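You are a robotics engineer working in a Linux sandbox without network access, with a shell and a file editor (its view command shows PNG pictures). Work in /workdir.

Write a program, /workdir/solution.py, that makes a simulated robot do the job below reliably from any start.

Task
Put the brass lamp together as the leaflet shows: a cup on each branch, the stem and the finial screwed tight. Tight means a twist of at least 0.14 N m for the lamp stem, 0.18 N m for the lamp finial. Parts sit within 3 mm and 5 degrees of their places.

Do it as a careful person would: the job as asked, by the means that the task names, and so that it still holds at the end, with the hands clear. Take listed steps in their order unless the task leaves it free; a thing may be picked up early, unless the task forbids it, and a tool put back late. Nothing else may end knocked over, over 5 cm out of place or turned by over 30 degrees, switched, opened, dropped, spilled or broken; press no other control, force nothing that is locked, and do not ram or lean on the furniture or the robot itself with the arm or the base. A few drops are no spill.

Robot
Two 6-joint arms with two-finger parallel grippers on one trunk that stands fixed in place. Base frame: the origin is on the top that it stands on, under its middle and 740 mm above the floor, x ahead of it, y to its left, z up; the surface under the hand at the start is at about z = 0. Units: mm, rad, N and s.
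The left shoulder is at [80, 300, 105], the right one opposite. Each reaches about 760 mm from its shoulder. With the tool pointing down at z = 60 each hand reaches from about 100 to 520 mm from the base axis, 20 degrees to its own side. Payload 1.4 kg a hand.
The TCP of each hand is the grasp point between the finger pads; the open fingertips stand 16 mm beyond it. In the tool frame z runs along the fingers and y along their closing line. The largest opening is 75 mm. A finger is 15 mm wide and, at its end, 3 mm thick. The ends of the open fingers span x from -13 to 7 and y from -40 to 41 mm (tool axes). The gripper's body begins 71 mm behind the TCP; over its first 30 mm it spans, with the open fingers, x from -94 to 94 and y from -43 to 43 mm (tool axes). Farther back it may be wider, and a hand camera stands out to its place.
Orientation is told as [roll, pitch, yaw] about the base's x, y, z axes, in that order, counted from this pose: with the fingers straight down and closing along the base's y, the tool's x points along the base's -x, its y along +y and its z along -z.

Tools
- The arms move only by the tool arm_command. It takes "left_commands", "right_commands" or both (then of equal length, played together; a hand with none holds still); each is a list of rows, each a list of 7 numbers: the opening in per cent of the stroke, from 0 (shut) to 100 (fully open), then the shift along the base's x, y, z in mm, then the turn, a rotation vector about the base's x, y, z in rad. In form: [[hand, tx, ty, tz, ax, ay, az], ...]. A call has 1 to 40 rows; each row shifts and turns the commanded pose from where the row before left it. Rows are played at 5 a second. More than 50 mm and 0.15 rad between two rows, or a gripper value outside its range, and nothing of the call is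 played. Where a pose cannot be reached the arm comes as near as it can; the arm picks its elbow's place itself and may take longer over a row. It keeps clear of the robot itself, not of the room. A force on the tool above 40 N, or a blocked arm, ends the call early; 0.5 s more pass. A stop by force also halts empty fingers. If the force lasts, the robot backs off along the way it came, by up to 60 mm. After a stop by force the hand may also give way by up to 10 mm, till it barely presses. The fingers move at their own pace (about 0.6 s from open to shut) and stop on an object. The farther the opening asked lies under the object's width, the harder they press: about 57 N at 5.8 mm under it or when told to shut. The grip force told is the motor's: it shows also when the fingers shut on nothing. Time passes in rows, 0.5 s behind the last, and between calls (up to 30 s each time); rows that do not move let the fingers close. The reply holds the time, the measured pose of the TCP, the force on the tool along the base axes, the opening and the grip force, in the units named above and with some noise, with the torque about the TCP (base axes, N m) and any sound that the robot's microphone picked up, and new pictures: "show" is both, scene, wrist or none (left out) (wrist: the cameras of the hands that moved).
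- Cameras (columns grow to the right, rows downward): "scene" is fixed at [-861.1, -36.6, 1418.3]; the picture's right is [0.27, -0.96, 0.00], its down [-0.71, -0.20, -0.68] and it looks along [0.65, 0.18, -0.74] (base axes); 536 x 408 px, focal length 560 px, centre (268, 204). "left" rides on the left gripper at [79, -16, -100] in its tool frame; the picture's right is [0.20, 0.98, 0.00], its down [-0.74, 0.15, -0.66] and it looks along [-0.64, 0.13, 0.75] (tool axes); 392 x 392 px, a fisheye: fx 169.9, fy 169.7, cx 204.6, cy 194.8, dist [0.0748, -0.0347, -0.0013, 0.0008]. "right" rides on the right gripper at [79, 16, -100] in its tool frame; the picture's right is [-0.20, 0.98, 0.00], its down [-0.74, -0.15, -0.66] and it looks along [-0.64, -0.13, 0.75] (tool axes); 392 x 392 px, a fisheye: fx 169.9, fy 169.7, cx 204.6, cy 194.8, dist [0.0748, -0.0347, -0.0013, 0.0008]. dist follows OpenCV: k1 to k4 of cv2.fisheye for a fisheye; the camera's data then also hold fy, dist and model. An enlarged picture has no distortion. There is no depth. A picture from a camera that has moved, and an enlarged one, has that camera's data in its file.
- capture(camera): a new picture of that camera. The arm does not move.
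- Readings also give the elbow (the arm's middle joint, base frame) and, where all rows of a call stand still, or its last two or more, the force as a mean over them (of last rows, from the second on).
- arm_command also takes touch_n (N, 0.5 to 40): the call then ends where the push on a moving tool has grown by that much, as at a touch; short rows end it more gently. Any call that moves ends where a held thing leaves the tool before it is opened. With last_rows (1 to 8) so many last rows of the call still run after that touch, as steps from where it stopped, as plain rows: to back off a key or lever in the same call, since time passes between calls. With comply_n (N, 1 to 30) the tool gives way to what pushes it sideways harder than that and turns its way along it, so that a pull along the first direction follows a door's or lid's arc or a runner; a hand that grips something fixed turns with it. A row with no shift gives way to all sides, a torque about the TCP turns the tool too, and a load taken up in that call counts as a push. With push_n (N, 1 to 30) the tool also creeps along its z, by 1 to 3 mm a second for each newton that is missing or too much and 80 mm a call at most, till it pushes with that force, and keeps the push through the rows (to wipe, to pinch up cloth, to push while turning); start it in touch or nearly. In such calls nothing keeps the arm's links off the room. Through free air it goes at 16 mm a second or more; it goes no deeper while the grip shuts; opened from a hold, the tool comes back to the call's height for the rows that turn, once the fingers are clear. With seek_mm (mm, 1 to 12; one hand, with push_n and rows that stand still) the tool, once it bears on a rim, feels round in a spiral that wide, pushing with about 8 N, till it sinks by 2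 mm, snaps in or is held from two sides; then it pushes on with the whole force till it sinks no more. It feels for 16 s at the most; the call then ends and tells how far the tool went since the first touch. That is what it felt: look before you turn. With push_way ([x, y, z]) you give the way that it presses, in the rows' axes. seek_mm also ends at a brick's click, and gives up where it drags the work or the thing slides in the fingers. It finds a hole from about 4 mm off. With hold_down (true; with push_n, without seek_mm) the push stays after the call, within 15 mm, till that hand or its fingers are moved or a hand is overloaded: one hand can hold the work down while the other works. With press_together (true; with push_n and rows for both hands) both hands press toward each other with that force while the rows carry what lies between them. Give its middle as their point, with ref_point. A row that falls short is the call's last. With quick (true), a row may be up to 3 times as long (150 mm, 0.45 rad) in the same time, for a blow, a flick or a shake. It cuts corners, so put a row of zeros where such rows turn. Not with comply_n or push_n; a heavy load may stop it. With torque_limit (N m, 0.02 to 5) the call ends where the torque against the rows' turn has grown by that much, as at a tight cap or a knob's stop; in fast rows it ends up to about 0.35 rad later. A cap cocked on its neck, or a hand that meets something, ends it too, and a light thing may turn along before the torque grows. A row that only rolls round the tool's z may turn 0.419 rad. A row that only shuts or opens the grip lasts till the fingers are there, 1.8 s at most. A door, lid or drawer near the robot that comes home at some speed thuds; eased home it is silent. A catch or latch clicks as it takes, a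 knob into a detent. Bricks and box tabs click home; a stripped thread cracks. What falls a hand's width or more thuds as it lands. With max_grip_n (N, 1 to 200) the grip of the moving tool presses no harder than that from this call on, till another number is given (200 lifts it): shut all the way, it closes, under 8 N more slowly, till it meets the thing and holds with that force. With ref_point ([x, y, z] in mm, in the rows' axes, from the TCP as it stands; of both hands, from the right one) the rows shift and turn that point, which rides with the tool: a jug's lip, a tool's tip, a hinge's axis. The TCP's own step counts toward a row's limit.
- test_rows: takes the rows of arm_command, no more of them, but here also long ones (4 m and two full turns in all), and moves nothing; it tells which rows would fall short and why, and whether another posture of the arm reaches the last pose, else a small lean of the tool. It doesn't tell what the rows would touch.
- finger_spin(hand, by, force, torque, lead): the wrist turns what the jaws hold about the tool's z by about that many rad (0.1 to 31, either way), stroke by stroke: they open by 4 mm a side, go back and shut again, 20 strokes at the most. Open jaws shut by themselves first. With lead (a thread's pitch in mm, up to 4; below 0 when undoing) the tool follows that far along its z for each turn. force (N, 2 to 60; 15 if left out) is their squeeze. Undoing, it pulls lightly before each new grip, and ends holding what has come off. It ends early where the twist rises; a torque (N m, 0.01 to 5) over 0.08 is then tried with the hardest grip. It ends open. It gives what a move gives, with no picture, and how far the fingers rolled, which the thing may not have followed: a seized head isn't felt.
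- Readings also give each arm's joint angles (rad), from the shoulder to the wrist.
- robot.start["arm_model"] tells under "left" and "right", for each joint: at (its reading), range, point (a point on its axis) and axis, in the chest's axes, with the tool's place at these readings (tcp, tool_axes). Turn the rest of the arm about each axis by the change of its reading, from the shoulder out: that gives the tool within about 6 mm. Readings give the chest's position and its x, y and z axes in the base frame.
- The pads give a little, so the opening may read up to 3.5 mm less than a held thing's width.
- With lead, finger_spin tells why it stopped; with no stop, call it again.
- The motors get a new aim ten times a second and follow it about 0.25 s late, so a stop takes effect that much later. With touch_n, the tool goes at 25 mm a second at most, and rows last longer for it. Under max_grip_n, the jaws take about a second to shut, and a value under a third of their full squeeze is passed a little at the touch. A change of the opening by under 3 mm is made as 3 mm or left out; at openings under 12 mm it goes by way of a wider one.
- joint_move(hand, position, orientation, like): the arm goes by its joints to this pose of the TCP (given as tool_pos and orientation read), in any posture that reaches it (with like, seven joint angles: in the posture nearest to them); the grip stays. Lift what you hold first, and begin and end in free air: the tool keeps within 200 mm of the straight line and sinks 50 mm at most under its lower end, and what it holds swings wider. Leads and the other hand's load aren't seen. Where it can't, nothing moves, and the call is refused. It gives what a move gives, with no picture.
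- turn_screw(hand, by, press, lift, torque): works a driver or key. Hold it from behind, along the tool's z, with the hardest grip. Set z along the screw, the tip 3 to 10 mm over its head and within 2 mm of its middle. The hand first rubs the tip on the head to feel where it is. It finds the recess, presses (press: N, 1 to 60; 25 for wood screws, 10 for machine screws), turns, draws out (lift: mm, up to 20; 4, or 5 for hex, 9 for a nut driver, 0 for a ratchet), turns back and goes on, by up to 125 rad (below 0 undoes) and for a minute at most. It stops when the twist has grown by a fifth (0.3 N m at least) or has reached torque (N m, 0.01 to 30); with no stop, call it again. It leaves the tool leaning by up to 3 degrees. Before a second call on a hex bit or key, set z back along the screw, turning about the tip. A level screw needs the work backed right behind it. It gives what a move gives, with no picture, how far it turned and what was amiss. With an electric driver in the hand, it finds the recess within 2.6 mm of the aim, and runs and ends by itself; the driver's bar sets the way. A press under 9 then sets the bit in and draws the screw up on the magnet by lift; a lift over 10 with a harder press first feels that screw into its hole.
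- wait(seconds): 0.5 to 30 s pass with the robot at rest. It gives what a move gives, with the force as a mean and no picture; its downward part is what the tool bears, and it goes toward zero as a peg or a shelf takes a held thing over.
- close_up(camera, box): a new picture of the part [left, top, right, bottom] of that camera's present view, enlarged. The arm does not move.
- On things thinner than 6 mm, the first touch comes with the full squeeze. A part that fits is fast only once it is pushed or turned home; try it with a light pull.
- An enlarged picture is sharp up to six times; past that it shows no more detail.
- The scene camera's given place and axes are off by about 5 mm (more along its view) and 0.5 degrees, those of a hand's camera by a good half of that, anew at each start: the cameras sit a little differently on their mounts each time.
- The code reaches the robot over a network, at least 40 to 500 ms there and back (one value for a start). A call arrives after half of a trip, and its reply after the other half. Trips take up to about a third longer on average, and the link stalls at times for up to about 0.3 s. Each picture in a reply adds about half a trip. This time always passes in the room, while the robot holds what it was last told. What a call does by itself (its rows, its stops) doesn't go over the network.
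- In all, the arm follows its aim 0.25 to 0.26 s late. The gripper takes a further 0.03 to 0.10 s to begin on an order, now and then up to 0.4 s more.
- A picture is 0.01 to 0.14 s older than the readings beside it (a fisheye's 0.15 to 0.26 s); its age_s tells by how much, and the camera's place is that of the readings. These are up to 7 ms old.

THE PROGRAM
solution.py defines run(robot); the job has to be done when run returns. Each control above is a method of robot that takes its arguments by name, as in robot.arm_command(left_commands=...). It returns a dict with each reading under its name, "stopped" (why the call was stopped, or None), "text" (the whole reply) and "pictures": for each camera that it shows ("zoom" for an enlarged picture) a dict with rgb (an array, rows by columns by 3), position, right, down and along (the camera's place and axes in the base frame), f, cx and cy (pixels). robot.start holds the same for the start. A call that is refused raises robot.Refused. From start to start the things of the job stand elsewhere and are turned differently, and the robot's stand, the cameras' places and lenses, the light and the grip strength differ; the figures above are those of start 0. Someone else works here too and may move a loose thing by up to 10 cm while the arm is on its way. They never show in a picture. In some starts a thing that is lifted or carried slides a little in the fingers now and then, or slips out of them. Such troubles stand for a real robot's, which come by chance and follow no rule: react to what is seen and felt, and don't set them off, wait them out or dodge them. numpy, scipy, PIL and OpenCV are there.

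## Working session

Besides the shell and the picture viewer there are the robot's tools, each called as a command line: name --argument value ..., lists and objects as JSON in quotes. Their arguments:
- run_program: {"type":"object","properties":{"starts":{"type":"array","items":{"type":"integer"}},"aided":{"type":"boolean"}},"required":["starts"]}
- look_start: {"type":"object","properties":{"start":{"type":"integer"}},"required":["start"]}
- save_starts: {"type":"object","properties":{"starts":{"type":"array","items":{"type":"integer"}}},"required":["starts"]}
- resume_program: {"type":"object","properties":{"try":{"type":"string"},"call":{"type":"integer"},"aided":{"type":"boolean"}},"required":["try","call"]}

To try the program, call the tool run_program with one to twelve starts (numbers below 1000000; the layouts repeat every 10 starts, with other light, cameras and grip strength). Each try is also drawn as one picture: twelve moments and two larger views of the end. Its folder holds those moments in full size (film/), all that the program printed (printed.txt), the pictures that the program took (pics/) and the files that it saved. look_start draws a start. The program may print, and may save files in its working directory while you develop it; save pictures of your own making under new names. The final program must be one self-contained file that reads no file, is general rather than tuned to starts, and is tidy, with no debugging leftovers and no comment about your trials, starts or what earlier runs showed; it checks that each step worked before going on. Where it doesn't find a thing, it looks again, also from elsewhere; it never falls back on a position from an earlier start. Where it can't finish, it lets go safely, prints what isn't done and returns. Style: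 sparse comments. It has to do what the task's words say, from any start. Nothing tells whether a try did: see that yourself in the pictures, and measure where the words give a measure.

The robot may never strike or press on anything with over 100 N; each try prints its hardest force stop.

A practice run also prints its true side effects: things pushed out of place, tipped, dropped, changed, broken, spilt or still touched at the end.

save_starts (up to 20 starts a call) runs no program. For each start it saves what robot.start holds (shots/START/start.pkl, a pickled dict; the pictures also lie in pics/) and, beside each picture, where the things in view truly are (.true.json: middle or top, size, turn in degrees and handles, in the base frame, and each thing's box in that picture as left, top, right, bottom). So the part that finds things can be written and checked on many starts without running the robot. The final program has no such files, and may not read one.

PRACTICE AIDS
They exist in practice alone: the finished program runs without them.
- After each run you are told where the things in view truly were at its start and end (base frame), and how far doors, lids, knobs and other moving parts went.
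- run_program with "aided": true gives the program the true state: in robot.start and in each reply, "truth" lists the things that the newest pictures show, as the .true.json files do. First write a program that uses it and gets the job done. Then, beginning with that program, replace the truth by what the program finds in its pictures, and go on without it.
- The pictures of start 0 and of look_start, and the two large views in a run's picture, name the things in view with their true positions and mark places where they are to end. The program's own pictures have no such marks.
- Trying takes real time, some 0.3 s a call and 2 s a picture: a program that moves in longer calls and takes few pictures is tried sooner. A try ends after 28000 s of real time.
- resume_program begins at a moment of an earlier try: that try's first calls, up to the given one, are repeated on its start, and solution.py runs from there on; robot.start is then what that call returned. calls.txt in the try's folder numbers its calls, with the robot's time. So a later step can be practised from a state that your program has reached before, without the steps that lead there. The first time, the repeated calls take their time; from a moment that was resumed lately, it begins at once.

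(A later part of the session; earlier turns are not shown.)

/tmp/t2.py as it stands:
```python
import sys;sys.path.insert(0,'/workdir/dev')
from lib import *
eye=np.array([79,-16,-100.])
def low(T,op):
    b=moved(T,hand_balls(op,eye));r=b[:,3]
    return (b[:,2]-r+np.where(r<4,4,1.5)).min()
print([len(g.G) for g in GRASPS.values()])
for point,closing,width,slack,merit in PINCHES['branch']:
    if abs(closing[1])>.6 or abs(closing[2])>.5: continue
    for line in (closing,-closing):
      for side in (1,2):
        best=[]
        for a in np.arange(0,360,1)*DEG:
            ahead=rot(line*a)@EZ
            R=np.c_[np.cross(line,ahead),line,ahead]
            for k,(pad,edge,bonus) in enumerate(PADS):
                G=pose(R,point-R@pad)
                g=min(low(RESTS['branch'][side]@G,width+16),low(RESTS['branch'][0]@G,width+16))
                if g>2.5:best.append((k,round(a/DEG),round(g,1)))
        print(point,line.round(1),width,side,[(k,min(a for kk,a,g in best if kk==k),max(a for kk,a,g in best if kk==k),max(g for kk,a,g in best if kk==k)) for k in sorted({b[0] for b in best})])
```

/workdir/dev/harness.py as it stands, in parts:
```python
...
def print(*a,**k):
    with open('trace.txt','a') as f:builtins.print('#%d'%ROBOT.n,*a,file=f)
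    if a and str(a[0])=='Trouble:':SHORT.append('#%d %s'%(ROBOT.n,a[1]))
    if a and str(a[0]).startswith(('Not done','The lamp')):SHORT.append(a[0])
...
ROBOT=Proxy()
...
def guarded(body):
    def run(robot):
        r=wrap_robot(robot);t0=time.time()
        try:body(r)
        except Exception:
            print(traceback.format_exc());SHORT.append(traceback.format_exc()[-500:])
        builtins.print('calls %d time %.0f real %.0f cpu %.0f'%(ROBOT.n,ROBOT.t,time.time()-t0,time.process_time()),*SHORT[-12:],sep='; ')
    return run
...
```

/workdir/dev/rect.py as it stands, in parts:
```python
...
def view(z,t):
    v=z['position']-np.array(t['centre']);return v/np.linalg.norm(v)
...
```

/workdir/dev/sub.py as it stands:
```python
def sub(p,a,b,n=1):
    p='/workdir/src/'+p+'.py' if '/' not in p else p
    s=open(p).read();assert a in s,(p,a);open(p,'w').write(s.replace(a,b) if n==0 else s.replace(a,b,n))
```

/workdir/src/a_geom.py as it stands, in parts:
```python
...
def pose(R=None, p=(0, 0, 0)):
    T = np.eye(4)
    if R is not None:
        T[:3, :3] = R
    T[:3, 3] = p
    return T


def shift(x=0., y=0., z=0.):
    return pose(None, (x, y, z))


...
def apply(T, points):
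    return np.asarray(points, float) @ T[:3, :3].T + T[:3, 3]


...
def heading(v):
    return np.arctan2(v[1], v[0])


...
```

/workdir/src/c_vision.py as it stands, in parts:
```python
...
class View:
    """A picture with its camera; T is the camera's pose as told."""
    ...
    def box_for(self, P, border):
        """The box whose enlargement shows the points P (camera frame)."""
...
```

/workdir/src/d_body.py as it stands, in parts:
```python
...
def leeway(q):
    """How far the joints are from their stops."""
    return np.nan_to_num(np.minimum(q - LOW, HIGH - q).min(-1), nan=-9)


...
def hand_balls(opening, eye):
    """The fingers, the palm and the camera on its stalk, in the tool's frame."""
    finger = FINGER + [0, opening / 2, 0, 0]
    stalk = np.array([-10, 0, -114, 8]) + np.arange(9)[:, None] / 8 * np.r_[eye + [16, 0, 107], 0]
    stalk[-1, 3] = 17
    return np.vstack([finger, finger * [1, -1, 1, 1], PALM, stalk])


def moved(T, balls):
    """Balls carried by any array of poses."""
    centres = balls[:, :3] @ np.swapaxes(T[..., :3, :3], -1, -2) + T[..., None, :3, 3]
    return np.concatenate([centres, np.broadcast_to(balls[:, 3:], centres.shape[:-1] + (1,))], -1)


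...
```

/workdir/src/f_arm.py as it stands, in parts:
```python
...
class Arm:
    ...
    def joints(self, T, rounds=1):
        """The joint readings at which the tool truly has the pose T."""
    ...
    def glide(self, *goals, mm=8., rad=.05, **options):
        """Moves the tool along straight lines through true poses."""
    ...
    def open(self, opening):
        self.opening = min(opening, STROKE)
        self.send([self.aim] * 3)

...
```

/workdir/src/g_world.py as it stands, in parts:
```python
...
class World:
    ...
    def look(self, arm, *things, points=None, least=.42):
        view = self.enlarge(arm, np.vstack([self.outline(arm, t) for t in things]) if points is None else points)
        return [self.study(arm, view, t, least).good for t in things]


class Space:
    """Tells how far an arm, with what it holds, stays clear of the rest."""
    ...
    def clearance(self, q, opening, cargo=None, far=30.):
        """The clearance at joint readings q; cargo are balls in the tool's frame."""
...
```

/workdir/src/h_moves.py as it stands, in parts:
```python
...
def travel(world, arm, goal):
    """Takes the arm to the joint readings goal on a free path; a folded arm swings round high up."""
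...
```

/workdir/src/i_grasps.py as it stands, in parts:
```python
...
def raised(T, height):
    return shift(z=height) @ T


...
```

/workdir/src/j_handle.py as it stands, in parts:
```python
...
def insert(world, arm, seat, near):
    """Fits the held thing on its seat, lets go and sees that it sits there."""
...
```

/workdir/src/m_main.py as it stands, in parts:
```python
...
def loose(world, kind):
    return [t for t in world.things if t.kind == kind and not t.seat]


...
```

```bash
cd /workdir; cat src/l_find.py
```

```text
# ---------------------------------------------------------------- finding things

COUNTS = dict(foot=1, branch=5, cup=5, stem=1, dish=1, spacer=1, bowl=1, finial=1, rack=1, can=1)
YAWS = dict(foot=np.arange(0, 72, 12), branch=np.arange(0, 360, 7.5), stem=np.arange(0, 360, 7.5), rack=np.arange(0, 360, 5))


def colours(view):
    """Masks of the brass (with all else that is yellow), the wood, the table and the can's lemon yellow."""
    level = np.log(cv2.GaussianBlur(view.rgb.astype(np.float32), (0, 0), 1) + 10)
    red, yellow = level[..., 0] - level[..., 1], level[..., 1] - level[..., 2]
    glint = (level[..., 0] > 5.5) & (yellow > .15)
    brass = ((yellow > .5) | glint) & (red > -.03)
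    dull = ~brass & (red > .22) & (yellow > -.15)
    hue = cv2.GaussianBlur(yellow - .4 * red, (0, 0), 1.5)
    wood = dull & (hue > np.percentile(np.r_[hue[dull], -.1], 30) + .09)
    cast = np.clip(np.median(np.r_[red[dull & ~wood], np.full(200, .45)]) - .45, -.1, .1)
    return brass, wood, dull & ~wood, (yellow > .7) & (red - .8 * cast < .235 * yellow) & (level[..., 0] < 5.45)


def morph(mask, how, size):
    return cv2.morphologyEx(mask.astype(np.uint8), how, cv2.getStructuringElement(cv2.MORPH_ELLIPSE, (size, size))) > 0


def on_level(view, camera, pixels, z):
    """Where the rays of these pixels meet the height z."""
    rays = view.rays(pixels) @ camera[:3, :3].T
    return camera[:3, 3] + rays * (z - camera[2, 3]) / np.minimum(rays[..., 2:], -.02)


def covered(world, view, camera, things):
    """The pixels that the robot, the leaflet or these things take up."""
    mask, back = np.zeros((view.h, view.w), np.uint8), inv(camera)
    solids = [apply(t.T, (CAN_BERTH if t.kind == 'can' else t.shape).faces) for t in things]
    solids += [apply(world.leaflet.T, LEAFLET.faces)] if world.leaflet else []
    for face in apply(back, np.concatenate(solids + [np.zeros((0, 3, 3))])):
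        if face[:, 2].min() > 10:
            cv2.fillConvexPoly(mask, np.clip(view.project(face), -9999, 9999).round().astype(np.int32), 1)
    balls = moved(back, np.vstack([arm.balls(arm.q, arm.width) for arm in world.arms.values()] + [MAST]))
    balls = balls[(balls[:, 2] > balls[:, 3] + 25)]
    robot = np.zeros_like(mask)
    for u, r in zip(np.clip(view.project(balls[:, :3]), -9999, 9999), view.f * balls[:, 3] / balls[:, 2]):
        cv2.circle(robot, tuple(u.round().astype(int)), int(r), 1, -1)
    return mask > 0, robot > 0


def find_table(world):
    """Finds the table's outline by its colour; returns points all over its top."""
    count, labels, stats, _ = cv2.connectedComponentsWithStats(morph(colours(world.view)[2], cv2.MORPH_OPEN, 5).astype(np.uint8))
    pixels = np.argwhere(np.isin(labels, [k for k in range(1, count) if stats[k, 4] > 250]))[:, ::-1]
    ground = on_level(world.view, world.camera.T, pixels, 0)[:, :2]
    ground = np.vstack([np.unique(np.round(ground[norm(ground) < 1500] / 8), axis=0) * 8, 50 * SPINS[:, :2, 0]])
    world.edges = ConvexHull(ground).equations
    return ground


def find_leaflet(world, table):
    """Finds the leaflet, which leans near the table's back edge, by its bright outline and its print; then the wall."""
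    view, camera = world.view, world.camera.T
    darkest = view.rgb.min(2).astype(np.float32)
    paper = cv2.morphologyEx(darkest, cv2.MORPH_CLOSE, np.ones((5, 5), np.uint8))
    robot = covered(world, view, camera, [])[1]
    ink = (darkest < .8 * paper) & (paper > .7 * np.percentile(paper, 97)) & ~robot
    maps = np.dstack([np.log(cv2.GaussianBlur(paper, (0, 0), .7) + 10), np.minimum(cv2.GaussianBlur(ink * np.float32(12), (0, 0), 5), 1)])
    maps[robot] = np.nan
    up, steps = unit(LEAN), np.linspace(.07, .93, 7)
    rim = [(420 * (s - .5) * EY + end * LEAN, out) for s in steps for end, out in ((0, -up), (1, up))]
    rim += [(210 * side * EY + s * LEAN, side * EY) for s in steps for side in (-1, 1)]
    rim, out = np.array(rim).transpose(1, 0, 2)
    most = np.where(out[:, 2] < 0, 1., .4)
    best = np.array([500., 0, 0])
    for spans, step, turn, band in (((18, 26, 18), 20, 5, 20), ((5, 5, 4), 8, 2, 10), ((4, 4, 4), 2.5, .6, 5)):
        grid = best + np.stack(np.meshgrid(*[np.arange(-n, n + 1) for n in spans]), -1).reshape(-1, 3) * [step, step, turn * DEG]
        scores = np.zeros(len(grid))
        for a in np.unique(grid[:, 2]):
            which, way = grid[:, 2] == a, rz(a)[:2, 0]
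            points = np.array([rim - band * out, rim + band * out, .6 * rim + .2 * LEAN]) @ rz(a).T + grid[which, None, None] * [1, 1, 0]
            u = view.project(apply(inv(camera), points)).reshape(which.sum(), -1, 2).astype(np.float32)
            seen = cv2.remap(maps, u, None, cv2.INTER_NEAREST, borderValue=(np.nan, np.nan)).reshape(-1, 3, len(rim), 2)
            outline = np.nan_to_num(np.clip(seen[:, 0, :, 0] - seen[:, 1, :, 0], -most, most), nan=.04).mean(1)
            behind = (table @ way).max() - grid[which, :2] @ way
            scores[which] = outline + .5 * np.nan_to_num(seen[:, 2, :, 1] - .6, nan=.1).mean(1) - np.maximum(behind - 330, 0) / 300
        best = grid[np.argmax(scores)]
    trace('leaflet', best / [1, 1, DEG], scores.max())
    if scores.max() < .2:
        return
    T = pose(rz(best[2]), best * [1, 1, 0])
    world.leaflet = Frame(world.belief, None, T, spread((30, 30, .1), (.1, .1, 3)))
    world.belief.measure(world.camera, world.leaflet, inv(camera) @ T, np.linalg.inv(spread((3, 3, 50), (5, 5, 1))))
    turns = best[2] + np.arange(-10, 10, .5) * DEG
    along = [table @ np.c_[rz(a)[:2, :2], -rz(a)[:2, :2]] for a in turns]
    k = np.argmax([(d > d.max(0) - 20).sum() for d in along])
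    wall = pose(rz(turns[k])) @ shift(max(along[k][:, 0].max(), best[:2] @ rz(turns[k])[:2, 0] + LEAN[0] + 20))
    world.wall = Frame(world.belief, world.leaflet, inv(T) @ wall, spread(0, 0))


def find_can(world, arm, view):
    """Looks for the tall can in a hand's wide picture, since an arm may hide it from the scene camera."""
    camera, (_, _, table, lemon) = arm.camera.T, colours(view)
    blind = (covered(world, view, camera, [])[1] | (cv2.blur(view.rgb.max(2), (5, 5)) < 12)) & ~lemon
    spots = camera[:3, 3] * [1, 1, 0] + np.stack(np.meshgrid(*[np.arange(-450, 450, 6.)] * 2, [0.]), -1).reshape(-1, 3)
    side = unit(np.cross(spots - camera[:3, 3], EZ))[:, None]
    heights = np.linspace(12, 180, 9)[:, None] * EZ
    arc = [np.cos(a) * np.cross(side, EZ) + np.sin(a) * side for a in (-.8, -.4, 0, .4, .8)]

    def share(mask, offsets):
        u = view.project(apply(inv(camera), spots[:, None] + np.concatenate(offsets, 1))).astype(np.float32)
        seen = cv2.remap(np.where(blind, np.nan, mask).astype(np.float32), u, None, cv2.INTER_NEAREST, borderValue=np.nan)
        return np.nansum(seen, 1) / ((~np.isnan(seen)).sum(1) + .1 * seen.shape[1])

    body = share(lemon, [heights + d * side for d in (-22, -8, 8, 22)]) - share(lemon, [heights + d * side for d in (-38, 38)])
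    base = share(table, [38 * way for way in arc]) - share(table, [20 * way for way in arc])
    scores = body + 2.5 * np.clip(body, 0, .3) * base
    trace('can', arm.side, spots[scores.argmax(), :2].round(), scores.max().round(2))
    if scores.max() > .55:
        can = Thing(world.belief, 'can', shift(*spots[scores.argmax()]), spread((15, 15, 0), 0))
        can.trust = scores.max() / 2
        world.things.append(can)


def guesses(view, camera, blob, ground, kinds):
    """Poses of parts whose outline covers a blob and spares the bare ground, the best first."""
    centre = np.argwhere(blob).mean(0)[::-1]
    back, found = inv(camera), []
    scale = min(apply(back, on_level(view, camera, centre, 15))[2] / view.f / (3. if 'rack' in kinds else 1.6), 1)
    blob, ground = (cv2.resize(m.astype(np.float32), None, fx=scale, fy=scale, interpolation=cv2.INTER_AREA) for m in (blob, ground))
    rows, columns = np.nonzero(blob > .3)
    low, high = np.array([columns.min(), rows.min()]), np.array([columns.max(), rows.max()]) + 1
    pad = 170
    inside, around = np.pad(1.15 * blob - .85 * ground - .15, pad, constant_values=-.15), np.pad(-blob, pad)
    for kind in kinds:
        for way, rest in enumerate(RESTS[kind]):
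            height = apply(rest, SHAPES[kind].middle)[2]
            spot = on_level(view, camera, centre, height) * [1, 1, 0]
            for yaw in YAWS.get(kind, np.arange(0, 360, 15)) if kind in ('foot', 'branch', 'rack') or abs(rest[2, 2]) < .9 else [0]:
                T = pose(rz(yaw * DEG), spot) @ rest
                u = (view.project(apply(back @ T, SURFACE[kind])) + .5) * scale - .5
                corner = u.min(0).round().astype(int) - 3
                u = (u - corner).round().astype(int)
                if u.max() > 2 * pad - 10:
                    continue
                shape = np.zeros(u.max(0)[::-1] + 4, np.uint8)
                shape[u[:, 1], u[:, 0]] = 1
                shape = cv2.morphologyEx(shape, cv2.MORPH_CLOSE, np.ones((2, 2), np.uint8)).astype(np.float32)
                area, size = shape.sum(), np.array(shape.shape[::-1])
                if not .3 < blob.sum() / area < 12:
                    break
                ring = cv2.dilate(shape, np.ones((5, 5), np.uint8)) - shape
                a = np.maximum(np.minimum(low, high - size) - 5 + pad, 0)
                b = np.maximum(high, low + size) + 5 + pad
                score = sum(cv2.matchTemplate(image[a[1]:b[1], a[0]:b[0]], kernel / kernel.sum(), cv2.TM_CCORR)
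                            for image, kernel in ((inside, shape), (around, ring)))
                _, top, _, at = cv2.minMaxLoc(score)
                place = on_level(view, camera, centre + (a - pad + at - corner) / scale, height) * [1, 1, 0]
                found.append((top + .25 * min(area / blob.sum(), 1), kind, way, yaw, shift(*place - spot) @ T))
    chosen = []
    for guess in sorted(found, key=lambda g: -g[0]):
        alike = [c for c in chosen if c[1] == guess[1]]
        if len(alike) < 6 and (guess[1] == 'foot' or not any(c[2] == guess[2] and abs(wrap((c[3] - guess[3]) * DEG)) < .25 for c in alike)):
            chosen.append(guess)
    return [c for c in chosen[:11] if c[0] > max(chosen[0][0] - .3, .25)]


def on_rack(world, thing):
    racks = [t for t in world.things if t.kind == 'rack' and thing.kind in JOINTS]
    return any((np.abs(apply(inv(t.T) @ thing.T, SURFACE[thing.kind])[:, :2]) < [108, 58]).all(1).any() for t in racks)


def identify(world, arm, view, blob, ground, kinds):
    """Adds the thing that explains a blob best, if any does."""
    camera = (arm or world).camera
    back, fits = inv(camera.T), []
    others = [(t.shape, back @ t.T) for t in world.things]
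    others.append((Balls(np.vstack([a.balls(a.q, a.width) for a in world.arms.values()] + [MAST])), back))

    def tried(score, kind, way, T, propped=False):
        sight = np.r_[inv(back @ T)[:3, 3], 0, 0, 0]
        cov = about(SHAPES[kind], T, spread(4, 8) if propped else spread((3, 3, .5), (1, 1, 5))) + np.outer(sight, sight) * .01 ** 2
        found = fit(view, SHAPES[kind], back @ T, cov, others, 1, False)
        flat = pose(rz(rotvec((camera.T @ found.T)[:3, :3] @ T[:3, :3].T)[2])) @ T
        middle = apply(flat, SHAPES[kind].middle)
        flat = shift(*on_level(view, camera.T, view.project(apply(found.T, SHAPES[kind].middle)), middle[2]) - middle) @ flat
        shown = found.count / max(len(visible_edges(view, SHAPES[kind], found.T)[0]), SHAPES[kind].radius)
        merit = found.quality + .3 * score - .1 * propped - .08 * (way > 0 and kind not in ('stem', 'finial')) - max(.6 - shown, 0)
        fits.append((merit, found, score, kind, way, flat, propped))
        return flat

    for score, kind, way, _, T in guesses(view, camera.T, blob, ground, kinds):
        tried(score, kind, way, T)
    for _, found, score, kind, way, T, _ in sorted(fits, key=lambda f: -f[0])[:3]:
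        if found.quality < .6 and kind in JOINTS:
            tried(score, kind, way, tried(score, kind, way, T, True))
    most = max([f[1].quality * f[1].count for f in fits] + [1])
    fits = sorted([(f[0] + .15 * (f[1].quality * f[1].count / most - 1), *f[1:]) for f in fits], key=lambda f: -f[0])
    trace('identify', world, arm, view, fits)
    if not fits or fits[0][0] < .62:
        return
    merit, found, _, kind, _, flat, propped = fits[0]
    thing = Thing(world.belief, kind, camera.T @ found.T if propped else flat, spread(.15, .25))
    thing.propped = propped or on_rack(world, thing)
    thing.loosen(about(thing.shape, thing.T, spread((25, 25, 10 * thing.propped), (6 * thing.propped, 6 * thing.propped, 8))))
    world.belief.measure(camera, thing, found.T, np.linalg.inv(spread(1 + .008 * norm(found.T[:3, 3]), 4)))
    world.things.append(thing)
    thing.trust = merit
    world.study(arm, view, thing)
    for other in [t for t in world.things if not t.propped and not t.parent and on_rack(world, t)]:
        other.propped = True
        other.loosen(other.freedom(4, 6))


def unexplained(world, arm, view):
    """Blobs of wood or brass on the table that no known thing accounts for: (mask, bare ground, kinds)."""
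    camera = (arm or world).camera.T
    brass, wood, table, lemon = colours(view)
    known, robot = covered(world, view, camera, [t for t in world.things if t.kind != 'rack'])
    grain = norm(on_level(view, camera, np.array([view.w, view.h]) / 2, 0) - camera[:3, 3]) / view.f
    size = int(np.clip(4 / grain, 1, 9)) * 2 + 1
    known = morph(known, cv2.MORPH_DILATE, size)
    brass = morph(brass, cv2.MORPH_CLOSE, size) & ~known
    jobs = [(brass, (wood | table) & ~brass, [k for k in COUNTS if k != 'rack'], 110)]
    if not any(t.kind == 'rack' for t in world.things):
        plank = morph(morph(wood & ~morph(brass | known, cv2.MORPH_DILATE, size), cv2.MORPH_OPEN, size), cv2.MORPH_CLOSE, 4 * size + 1)
        jobs.insert(0, (plank, table & ~plank, ['rack'], 4000))
    blobs = []
    for mask, ground, kinds, least in jobs:
        count, labels, stats, centres = cv2.connectedComponentsWithStats(mask.astype(np.uint8))
        for k in 1 + np.argsort(-stats[1:, 4]):
            place, blob = on_level(view, camera, centres[k], 15), labels == k
            if stats[k, 4] * (norm(place - camera[:3, 3]) / view.f) ** 2 > least and norm(place) < 1150:
                if ground[morph(blob, cv2.MORPH_DILATE, 2 * size + 1) & ~blob].mean() > .2:
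                    blobs.append((blob, ground, ['can'] if lemon[blob].mean() > .6 else kinds))
    return blobs


def scan(world, arm, view):
    """Identifies what a picture shows that is not known yet, each blob in a close-up of its own."""
    camera, done = (arm or world).camera, []
    for _ in range(25):
        places = [(on_level(view, camera.T, np.argwhere(b)[::7, ::-1], 10), kinds) for b, _, kinds in unexplained(world, arm, view)]
        places = [(p, kinds) for p, kinds in places if all(norm(p.mean(0) - d) > 10 for d in done)]
        if not places:
            break
        points, kinds = places[0]
        done.append(points.mean(0))
        close = world.enlarge(arm, np.vstack([points + 18 * step for step in (EX, -EX, EY, -EY)]))
        u = close.project(apply(inv(camera.T), points)).astype(int)
        u = u[close.inside(u)]
        blobs = [b for b in unexplained(world, arm, close) if b[2] == kinds and b[0][u[:, 1], u[:, 0]].sum() > .15 * len(u)]
        if blobs:
            identify(world, arm, close, *blobs[0])
    for kind, count in COUNTS.items():
        for thing in sorted((t for t in world.things if t.kind == kind), key=lambda t: -t.trust - 9 * bool(t.parent))[count:]:
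            world.things.remove(thing)


def scan_scene(world, kinds=COUNTS):
    for x in np.linspace(0, .62, 3):
        for y in np.linspace(0, .62, 3):
            box = np.array([x, y, x + .38, y + .38]) * np.tile([world.view.w, world.view.h], 2)
            if missing(world, kinds):
                scan(world, None, View(world.robot.close_up(camera='scene', box=box.tolist())['pictures']['zoom']))


def scan_round(world, arm, place):
    ring = place * [1, 1, 0] + 150 * SPINS[::3, :3, 0]
    scan(world, arm, world.enlarge(arm, ring, 0))


def missing(world, kinds):
    return [kind for kind in kinds if sum(t.kind == kind for t in world.things) < COUNTS[kind]]


def search(world, kinds):
    """Looks for missing things: where one was last seen, with the scene camera, then all over with the hands."""
    ready = [arm for arm in world.arms.values() if arm.calibrated and not arm.held]
    near = world.focus if world.last_seen is None else world.last_seen
    for arm in ready:
        if norm(arm.T[:3, 3] - near) < 200:
            scan_round(world, arm, near)
    scan_scene(world, kinds)
    grid = np.stack(np.meshgrid(np.arange(-100, 850, 170.), np.arange(-700, 800, 170.), [10.]), -1).reshape(-1, 3)
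    grid = grid[world.margin(grid) > -120]
    places = [near * [1, 1, 0]] * 2 + sorted(grid, key=lambda p: norm(p - near))
    for n, place in enumerate(places):
        if not missing(world, kinds):
            return True
        arm = min(world.arms.values(), key=lambda a: norm(a.base.T[:3, 3] - place) - 330 * a.calibrated)
        if 130 < norm(arm.base.T[:2, 3] - place[:2]) < 800 and not arm.held:
            make_room(world, arm, place)
            q = viewpoints(world, arm, place, (260, 440), 25 if arm.calibrated else 45, 100 if norm(place - world.focus) < 400 else 205)
            steep = arm.frames(q)[:, 6, 2, :3] @ arm.mount[:3, 2]
            if go_to_any(world, arm, q[np.argsort(2 * steep + .3 * norm(q - arm.q) * (n != 1))]):
                scan_round(world, arm, place)
                if n % 6 == 1:
                    scan_scene(world, kinds)
    return not missing(world, kinds)


def inspect(world, thing, least=.42):
    """Tells whether the scene camera or, from up to two sides, a hand's camera sees a thing."""
    if world.look(None, thing, least=least + .1)[0]:
        return True
    for arm in [a for a in world.arms.values() if a.calibrated and not a.held and norm(a.base.T[:3, 3] - thing.middle) < 650][:1]:
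        make_room(world, arm, thing.middle)
        for far in (0, 1):
            q = viewpoints(world, arm, thing.middle, (170, 300), 25, 80)
            if go_to_any(world, arm, q[np.argsort(np.abs(norm(q - arm.q) - far))]) and world.look(arm, thing, least=least)[0]:
                return True
    return False


def follow_foot(world):
    """Finds the foot anew with the scene camera, in case it has been pushed; its parts ride along."""
    foot, before = world.foot, world.belief.P.copy()
    for mm, degrees in ((1, 1), (8, 6), (45, 12)):
        foot.loosen(foot.freedom(mm, degrees))
        if world.look(None, foot, least=.5)[0]:
            return world.look(None, foot)[0]
    world.belief.P = before
    return False


def review(world):
    """Checks that there is brass wherever a part should be; drops those that are gone and looks for them."""
    view = world.view = View(world.robot.capture(camera='scene')['pictures']['scene'])
    brass = morph(colours(view)[0], cv2.MORPH_DILATE, 3)
    robot, gone = morph(covered(world, view, world.camera.T, [])[1], cv2.MORPH_DILATE, 7), []
    for thing in [t for t in world.things if t.kind not in ('rack', 'can') and t not in world.held]:
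        u = view.project(apply(inv(world.camera.T) @ thing.T, SURFACE[thing.kind])).round().astype(int)
        x, y = u[view.inside(u)].T
        shown = brass[y, x][~robot[y, x]]
        if len(shown) > .6 * len(u) and shown.mean() < (.7 if thing.kind == 'foot' else .4):
            trace('doubt', thing.kind, thing.middle.round(), shown.mean())
            bears = any(seat.part for seat in thing.seats.values())
            if thing.seat or thing is world.foot:
                follow_foot(world)
            thing.loosen(thing.freedom(*((.3, .5) if thing.seat else (3, 4))))
            if not (inspect(world, thing) if thing.seat else world.look(None, thing)[0]) and not bears:
                world.forget(thing)
                gone.append(thing.kind)
    scan_scene(world, gone)


def found_on(world, seat):
    """Tells whether a part that was lost has come to rest on this seat."""
    thing = Thing(world.belief, seat.kind, seat.T, spread(0, 0))
    thing.reset(seat.host, seat.local @ shift(z=seat.bite), spread((.5, .5, 1.5), 1))
    world.things.append(thing)
    if inspect(world, thing, .52) and seat.holds(thing, seat.bite):
        thing.seat, seat.part = seat, thing
    else:
        world.things.remove(thing)
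    return bool(seat.part)


def survey(world):
    """Lifts the hands out of the scene camera's view and finds the things."""
    for arm in world.arms.values():
        find_can(world, arm, arm.view)
        arm.play(arm.course([np.r_[arm.q[0], FOLDED[0]]]), rest=1)
        find_can(world, arm, View(world.robot.capture(camera=arm.side)['pictures'][arm.side]))
    for again in range(3):
        world.view = View(world.robot.capture(camera='scene')['pictures']['scene'])
        if not world.leaflet:
            find_leaflet(world, find_table(world))
        if not again:
            park(world, world.arms['left'])
        scan_scene(world)
        if world.leaflet and world.foot:
            break
        park(world, world.arms['left' if again else 'right'], .6)
```

```bash
cd /workdir; cat > solution.py <<'EOF'
import sys;sys.path.insert(0,'/workdir/dev')
import harness as H
from harness import *
def body(robot):
    ROBOT.n=355;w=pickle.load(open('/workdir/runs/031_start53/ck355.pkl','rb'))
    arm=w.arms['left'];t=[t for t in loose(w,'branch')][0]
    spot=np.array([262.,395,0])
    arm.open(38)
    for tilt,roll in ((0,0),(20,90),(28,90),(36,90),(45,90),(-45,90),(-52,90)):
        best=None
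        for yaw in (0,180,90,-90):
            R=rz(heading(spot-arm.base.T[:3,3])+(yaw+roll)*DEG)@ry(tilt*DEG)@DOWN
            b=moved(pose(R),hand_balls(38,arm.mount[:3,3]));low=(b[:,2]-b[:,3]);k=low.argmin()
            T=pose(R,spot-[0,0,low.min()])
            q=arm.joints(raised(T,22))
            if leeway(q)>.1 and Space(w,arm).clearance(q,38)[0]>8: best=T;break
        if best is None: print('none',tilt);continue
        print('tilt',tilt,yaw,'tool x z',T[2,0].round(2),'lowest ball',hand_balls(38,arm.mount[:3,3])[k].round(1),'tcp z',T[2,3].round(1))
        travel(w,arm,q);w.look(arm,t)
        for h in np.arange(20,-9,-2.):
            st=arm.glide(raised(T,h),mm=1.5,trust=0,rest=3)
            print(h,(arm.T[2,3]-T[2,3]).round(1),arm.force,arm.torque,st)
            if st or abs(arm.force[2])>14:break
        v=View(robot.close_up(camera='scene',box=w.view.box_for(apply(inv(w.camera.T),spot+np.r_[np.eye(3),-np.eye(3)]*110),.05).tolist())['pictures']['zoom'])
        cv2.imwrite('t%d.png'%tilt,v.rgb[...,::-1])
        arm.glide(raised(T,60),rest=1)
run=guarded(body)
EOF
```

```text
(no output)
```

resume_program --try "031_start53" --call 355 --aided true

```text
start 53: the program ran to its end; ended at 518 s after 91 calls; force stops 0; side effects: none; picture: runs/034_start53/film.png
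truly, at the start (base frame, mm): lamp foot middle [437.0, 208.0, 60.0], turned 131.0 degrees; lamp branch middle [435.0, 518.0, 21.0], turned -107.0 degrees; oil cup middle [127.0, 80.0, 16.0], turned -47.0 degrees; lamp branch middle [772.0, 394.0, 21.0], turned 146.0 degrees; oil cup middle [429.0, 6.0, 16.0], turned 128.0 degrees; lamp branch middle [740.0, 250.0, 21.0], turned 91.0 degrees; oil cup middle [30.0, 126.0, 16.0], turned 13.0 degrees; lamp branch middle [332.0, 267.0, 21.0], turned -144.0 degrees; oil cup middle [183.0, 136.0, 16.0], turned 63.0 degrees; lamp branch middle [595.0, 280.0, 9.0], turned -167.0 degrees; oil cup middle [239.0, 94.0, 16.0], turned -44.0 degrees; drip dish middle [127.0, -117.0, 5.0], turned -103.0 degrees; ball spacer middle [386.0, 370.0, 11.0], turned -149.0 degrees; oil bowl middle [258.0, -171.0, 11.0], turned 148.0 degrees; lamp stem middle [337.0, 135.0, 14.0], turned -45.0 degrees; lamp finial middle [586.0, 121.0, 13.0], turned -58.0 degrees
truly, at the end (base frame, mm): lamp foot middle [452.0, 131.0, 60.0], turned 131.0 degrees; lamp branch middle [387.0, 104.0, 112.0], turned -157.0 degrees; oil cup middle [127.0, 80.0, 16.0], turned -47.0 degrees; lamp branch middle [407.0, 185.0, 112.0], turned 131.0 degrees; oil cup middle [429.0, 6.0, 16.0], turned 128.0 degrees; lamp branch middle [489.0, 191.0, 112.0], turned 59.0 degrees; oil cup middle [30.0, 126.0, 16.0], turned 13.0 degrees; lamp branch middle [458.0, 61.0, 112.0], turned -85.0 degrees; oil cup middle [183.0, 136.0, 16.0], turned 63.0 degrees; lamp branch middle [247.0, 325.0, 7.0], turned 156.0 degrees; oil cup middle [239.0, 94.0, 16.0], turned -44.0 degrees; drip dish middle [127.0, -117.0, 5.0], turned -103.0 degrees; ball spacer middle [386.0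, 370.0, 11.0], turned -149.0 degrees; oil bowl middle [258.0, -171.0, 11.0], turned 148.0 degrees; lamp stem middle [337.0, 135.0, 14.0], turned -45.0 degrees; lamp finial middle [309.0, 465.0, 12.0], turned -150.0 degrees
calls 446 time 518 real 66 cpu 4
```

```bash
cd /workdir; cat runs/034_start53/trace.txt | cut -c1-150
```

```text
#356 tilt 0 0 tool x z 0.0 lowest ball [ 5.7 20.7 14.5  1.6] tcp z 16.1
#359  [0] left sees branch q0.75 n335 s1.6  [-0.5  0.5 -0.6] [-0.1 -0.2  0.1]
#360 20.0 20.2 [0.88 0.09 0.4 ] [0.   0.02 0.  ] None
#361 18.0 18.7 [ 0.47 -0.44  0.52] [0.04 0.   0.01] None
#362 16.0 15.7 [0.58 0.43 0.35] [0.01 0.02 0.01] None
#363 14.0 14.6 [ 0.42 -0.32  0.93] [-0.01  0.    0.01] None
#364 12.0 12.2 [ 0.41 -0.58  1.17] [0.   0.07 0.02] None
#365 10.0 10.9 [-0.01 -0.16  0.75] [-0.01  0.01  0.02] None
#366 8.0 7.6 [-1.01 -0.7   0.51] [0.02 0.04 0.03] None
#367 6.0 6.2 [0.2  0.19 0.91] [0.03 0.01 0.03] None
#368 4.0 4.3 [ 0.03 -0.14  1.09] [0.02 0.01 0.  ] None
#369 2.0 2.5 [ 0.14 -0.42  1.03] [ 0.01  0.01 -0.01] None
#370 0.0 2.0 [1.78 1.07 7.58] [-0.1   0.    0.02] None
#371 -2.0 1.5 [ 0.12  0.93 13.02] [-0.19 -0.02 -0.01] None
#372 -4.0 1.2 [ 1.95  1.81 18.56] [-0.29 -0.02  0.03] None
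#374 tilt 20 0 tool x z 0.34 lowest ball [ 2.8 20.7 14.5  1.6] tcp z 14.3
#377  [1] left sees branch q0.73 n334 s1.0  [-0.2  0.1  0.3] [ 0.  -0.2 -0.1]
#378 20.0 18.8 [1.2  0.45 0.34] [0.01 0.04 0.01] None
#379 18.0 17.4 [ 0.99  0.6  -0.25] [-0.01  0.01 -0.02] None
#380 16.0 15.6 [-0.25 -1.13  0.93] [-0.02  0.   -0.01] None
#381 14.0 13.9 [ 0.14 -0.37  1.11] [0.01 0.02 0.01] None
#382 12.0 11.8 [1.06 1.54 0.15] [-0.01  0.01  0.  ] None
#383 10.0 9.6 [0.05 0.29 0.97] [-0.02  0.   -0.02] None
#384 8.0 7.3 [-0.37 -0.05  1.1 ] [0.01 0.03 0.01] None
#385 6.0 6.4 [0.33 0.73 0.13] [ 0.    0.03 -0.01] None
#386 4.0 5.1 [-1.11  0.43  5.17] [ 0.04  0.14 -0.04] None
#387 2.0 4.9 [-1.86  1.6   7.7 ] [ 0.04  0.18 -0.12] None
#388 0.0 4.4 [-2.23  7.07 16.23] [-0.02  0.39 -0.21] None
#390 tilt 28 0 tool x z 0.47 lowest ball [ 2.8 20.7 14.5  1.6] tcp z 13.1
#393  [2] left sees branch q0.74 n334 s1.1  [0.2 0.  0.2] [ 0.  -0.2 -0.1]
#394 20.0 20.2 [-0.3  -0.52  1.12] [-0.01  0.    0.  ] None
#395 18.0 17.6 [-0.01 -0.7   0.06] [-0.04  0.03 -0.02] None
#396 16.0 15.6 [ 0.12 -0.06  0.65] [ 0.    0.01 -0.01] None
#397 14.0 14.3 [ 0.04 -0.14  0.98] [ 0.   -0.02  0.02] None
#398 12.0 12.8 [-0.15 -0.18  0.88] [ 0.02  0.04 -0.01] None
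#399 10.0 10.8 [-0.22 -0.15  0.83] [-0.04  0.02  0.  ] None
#400 8.0 8.5 [ 0.05 -0.13  1.4 ] [-0.03 -0.01 -0.02] None
#401 6.0 6.7 [0.02 0.15 1.64] [ 0.02  0.02 -0.04] None
#402 4.0 6.5 [0.25 4.06 5.23] [ 0.04  0.18 -0.13] None
#403 2.0 6.1 [-2.56  3.25  9.67] [ 0.    0.29 -0.15] None
#404 0.0 5.7 [-4.66  6.88 15.3 ] [ 0.04  0.34 -0.22] None
#406 tilt 36 0 tool x z 0.59 lowest ball [-81.8  31.8 -50.   10.2] tcp z 17.8
#409  [3] left sees branch q0.71 n345 s1.0  [-0.   0.1  0.2] [-0.  -0.1 -0.1]
#410 20.0 20.0 [ 0.28 -0.38  1.  ] [ 0.01  0.04 -0.01] None
#411 18.0 17.8 [-0.25 -0.16  0.98] [0.02 0.05 0.04] None
#412 16.0 16.4 [0.41 0.8  0.31] [-0.02  0.02  0.  ] None
#413 14.0 13.6 [-0.08 -0.07  0.58] [0.03 0.02 0.01] None
#414 12.0 12.5 [ 0.2  -0.06  1.07] [ 0.01  0.03 -0.01] None
#415 10.0 11.0 [ 0.24 -0.31  0.84] [0.   0.04 0.  ] None
#416 8.0 8.9 [ 0.13 -0.14  0.89] [-0.01  0.02 -0.07] None
#417 6.0 6.7 [0.17 0.28 0.42] [-0.02  0.02  0.02] None
#418 4.0 4.6 [0.05 0.71 0.18] [-0.02  0.02  0.  ] None
#419 2.0 2.8 [ 0.22 -0.18  1.21] [-0.01  0.02  0.01] None
#420 0.0 1.6 [-0.37  0.69  3.09] [ 0.02  0.11 -0.05] None
#421 -2.0 1.4 [-1.95  2.05  6.4 ] [ 0.03  0.17 -0.11] None
#422 -4.0 1.1 [-3.66  4.39  9.41] [ 0.06  0.13 -0.02] None
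#423 -6.0 0.7 [-5.13  8.   13.61] [ 0.03  0.16 -0.08] None
#424 -8.0 0.4 [-4.72  9.69 15.42] [-0.04  0.32 -0.21] None
#426 tilt 45 0 tool x z 0.71 lowest ball [-81.8  31.8 -50.   10.2] tcp z 32.7
#429  [4] left sees branch q0.70 n343 s1.2  [-0.2 -0.3  0.2] [ 0.  -0.1 -0.1]
#430 20.0 20.1 [-0.74 -1.28  0.7 ] [ 0.02 -0.01 -0.04] None
#431 18.0 18.5 [-0.25  0.17  0.64] [ 0.02  0.03 -0.02] None
#432 16.0 17.3 [-0.35 -0.1   0.84] [-0.01  0.01 -0.02] None
#433 14.0 14.2 [-0.38 -0.22  1.18] [0.01 0.   0.  ] None
#434 12.0 13.4 [ 0.01 -0.39  1.  ] [-0.01  0.01  0.  ] None
#435 10.0 11.2 [0.16 0.24 0.41] [0.   0.03 0.04] None
#436 8.0 9.4 [0.14 0.04 1.23] [ 0.01  0.06 -0.01] None
#437 6.0 7.8 [ 0.02 -0.39  0.75] [ 0.    0.   -0.03] None
#438 4.0 5.1 [-0.28 -0.28  0.65] [-0.01 -0.01 -0.03] None
#439 2.0 3.2 [0.02 0.   0.71] [-0.02  0.01  0.02] None
#440 0.0 0.8 [-0.31 -1.46  0.57] [-0.03  0.06 -0.02] None
#441 -2.0 -0.9 [0.45 1.26 1.05] [ 0.15  0.1  -0.01] None
#442 -4.0 -1.2 [-1.65 -0.19  6.2 ] [0.7  0.16 0.17] None
#443 -6.0 -1.3 [0.9  2.68 9.19] [ 0.89  0.62 -0.29] None
#444 -8.0 -1.8 [-1.16  3.18 14.86] [ 1.46  0.88 -0.29] None
#446 none -45
#446 none -52
```

```bash
cd /workdir/dev; export OMP_NUM_THREADS=1; cp -r ../src src_bak5; PYTHONPATH=. python - <<'EOF'
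from sub import sub
sub('d_body','''        back = np.interp(z, (-50, -40, -28, -10, 16), (-92, -53, -37, -20, 2.5))''','''        back = np.interp(z, (-50, -40, -28, -10, 4), (-92, -53, -37, -20, -7.3))''')
sub('i_grasps','''PADS = (((1, 0, 4), 6.3, 2), ((3, 0, 9), 4.3, 1), ((4, 0, 12.3), 3.3, -1), ((4.8, 0, 14.3), 1.7, -4))''',
'''PADS = (((0, 0, 4), 7.3, 2), ((2, 0, 9), 5.3, 1), ((-2, 0, 9), 5.3, .7), ((3.5, 0, 12.3), 3.5, -1), ((-3.5, 0, 12.3), 3.5, -1.3),
        ((4, 0, 14.3), 1.7, -4))''')
sub('i_grasps','''CORNERS = np.array([(7.3, 0, 16, 1), (2.5, 0, 16, 1), (-92, 0, -50, 1)])''','''CORNERS = np.array([(7.3, 0, 16, 1), (-7.3, 0, 16, 1), (-92, 0, -50, 1)])''')
sub('i_grasps','''        pinch = tools[..., :3, :] @ [3, 0, 9, 1]''','''        pinch = tools[..., :3, :] @ [0, 0, 9, 1]''')
sub('i_grasps','''pinch - tools[..., :3, :] @ [3, 0, 9, 1]''','''pinch - tools[..., :3, :] @ [0, 0, 9, 1]''')
sub('j_handle','''shift(3, 0, 9))''','''shift(0, 0, 9))''')
EOF
python /tmp/t2.py | grep -v "\[\]"; cat dry.py | head -80
```

```text
[2990, 321, 216, 648, 48, 660, 864]
(76.3, 0, 24) [1. 0. 0.] 7.4 2 [(5, 125, 125, np.float64(3.3))]
(76.3, 0, 24) [-1. -0. -0.] 7.4 2 [(5, 216, 217, np.float64(2.8))]
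(0, 0, 22) [1. 0. 0.] 13.7 1 [(5, 221, 221, np.float64(2.5))]
(0, 0, 22) [-1. -0. -0.] 13.7 2 [(5, 219, 221, np.float64(2.8))]
(76.3, 0, 36) [1. 0. 0.] 22 1 [(1, 220, 221, np.float64(4.8)), (3, 218, 222, np.float64(6.7)), (4, 220, 225, np.float64(3.2)), (5, 218, 222, np.float64(7.9))]
(76.3, 0, 36) [1. 0. 0.] 22 2 [(1, 122, 123, np.float64(2.6)), (2, 123, 124, np.float64(3.4)), (3, 121, 124, np.float64(4.7)), (4, 123, 126, np.float64(6.5)), (5, 120, 125, np.float64(6.2))]
(76.3, 0, 36) [-1. -0. -0.] 22 1 [(1, 123, 123, np.float64(2.6)), (3, 122, 124, np.float64(4.5)), (4, 125, 126, np.float64(5.0)), (5, 122, 125, np.float64(5.9))]
(76.3, 0, 36) [-1. -0. -0.] 22 2 [(1, 218, 221, np.float64(5.0)), (3, 217, 222, np.float64(8.2)), (4, 219, 225, np.float64(3.2)), (5, 216, 222, np.float64(9.8))]
(76.3, 0, 36) [0.9 0.5 0. ] 22 1 [(5, 214, 219, np.float64(3.5))]
(76.3, 0, 43.5) [1. 0. 0.] 7.1 1 [(1, 220, 226, np.float64(5.7)), (2, 221, 228, np.float64(2.8)), (3, 218, 226, np.float64(9.0)), (4, 220, 229, np.float64(4.3)), (5, 218, 227, np.float64(10.7))]
(76.3, 0, 43.5) [1. 0. 0.] 7.1 2 [(1, 119, 123, np.float64(3.5)), (2, 120, 124, np.float64(5.5)), (3, 118, 124, np.float64(5.7)), (4, 120, 126, np.float64(9.0)), (5, 117, 125, np.float64(7.2))]
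(76.3, 0, 43.5) [-1. -0. -0.] 7.1 1 [(1, 120, 123, np.float64(3.4)), (2, 122, 124, np.float64(5.5)), (3, 119, 124, np.float64(5.6)), (4, 122, 126, np.float64(7.7)), (5, 119, 125, np.float64(7.0))]
(76.3, 0, 43.5) [-1. -0. -0.] 7.1 2 [(1, 218, 226, np.float64(5.7)), (2, 220, 228, np.float64(2.8)), (3, 217, 226, np.float64(9.0)), (4, 219, 229, np.float64(4.3)), (5, 216, 227, np.float64(10.7))]
exec(open("lib.py").read());exec(open("sim.py").read().split("if __name__")[0].replace("from lib import *",""))
import sys
def search(w,k):pass
def review(w):pass
def prepare(w,a):a.calibrated=True
def carry(w,t,leg,seat=None):
    T=leg.second.tools[leg.g,leg.j]@inv(leg.first.grasps.G[leg.g]);leg.arm.calibrated=True
    out.append('%s%s%s%s:%.0f'%('' if leg.arm.side=='left' else 'R',t.kind[:3],'' if seat else '(%d,%d>%d,%d,%d,z%d)'%(*t.middle[:2],*T[:2,3],angle(T[:3,2],EZ)/DEG,apply(T,t.shape.hull)[:,2].min()),'' if abs(leg.first.grasps.width[leg.g]-PINCHES[t.kind][0][2])<.1 else '[%d]'%leg.first.grasps.width[leg.g],leg.score))
    t.moves+=1
    if seat:t.reset(seat.host,seat.local,spread(1,1));t.seat=seat;seat.part=t
    else:
        if all(abs(T[2,2]-r[2,2])>.02 for r in RESTS[t.kind]):T=pose(rz(heading(T[:3,2])),T[:3,3]*[1,1,0])@RESTS[t.kind][2 if t.kind=='cup' else 0]
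        t.reset(None,T,spread(1,1))
class Raked(Trouble):pass
def travel(w,a,q):
    t=w.rk;out.append('RAKE');t.reset(None,shift(*(-25*unit((t.middle-a.base.T[:3,3])*[1,1,0])))@t.T,spread(1,1));raise Raked('')
_rake=rake
def rake(w,t):w.rk=t;_rake(w,t)
def make_room(*a):pass
def screw(w,a,t,tool,width,arc):out.append('%s arc%d w%d'%(a.side[0],arc/DEG,width))
def trace(*a):
    if a[0]=='rake':out.append('catch%.0f tilt%.0f'%(a[2],angle(a[1][:3,2],-EZ)/DEG))
def recover(w):pass
Fake.Refused=KeyError
def dry_world(n):
    w=fake_world(n);w.edges=np.array([[1,0,-900],[-1,0,-100],[0,1,-750],[0,-1,-500.]]);w.edges=np.vstack([w.edges,np.r_[-w.planes[0][:2],-w.planes[0][3]+200]])
    w.arms['left'].calibrated=True
    for a in w.arms.values():a.errors[12:15]=[BX,0,0];a.errors[3]=BX/240
    return w
BX=0
if __name__=='__main__':
  for n in sys.argv[1:]:
    if n[0]=='b':BX=float(n[1:]);continue
    w=dry_world(int(n[0]));out=[];t0=time.time()
    if 'u' in n:
        for k in('cup','dish'):
            t=loose(w,k)[0];t.reset(None,shift(*t.middle*[1,1,0])@RESTS[k][1],spread(1,1))
    keep_at(w,clear_round_foot,20);out.append('|%.0fs'%(time.time()-t0));keep_at(w,next_step,50)
    print(n,lacking(w),'%.0fs'%(time.time()-t0),*out,flush=True)
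```

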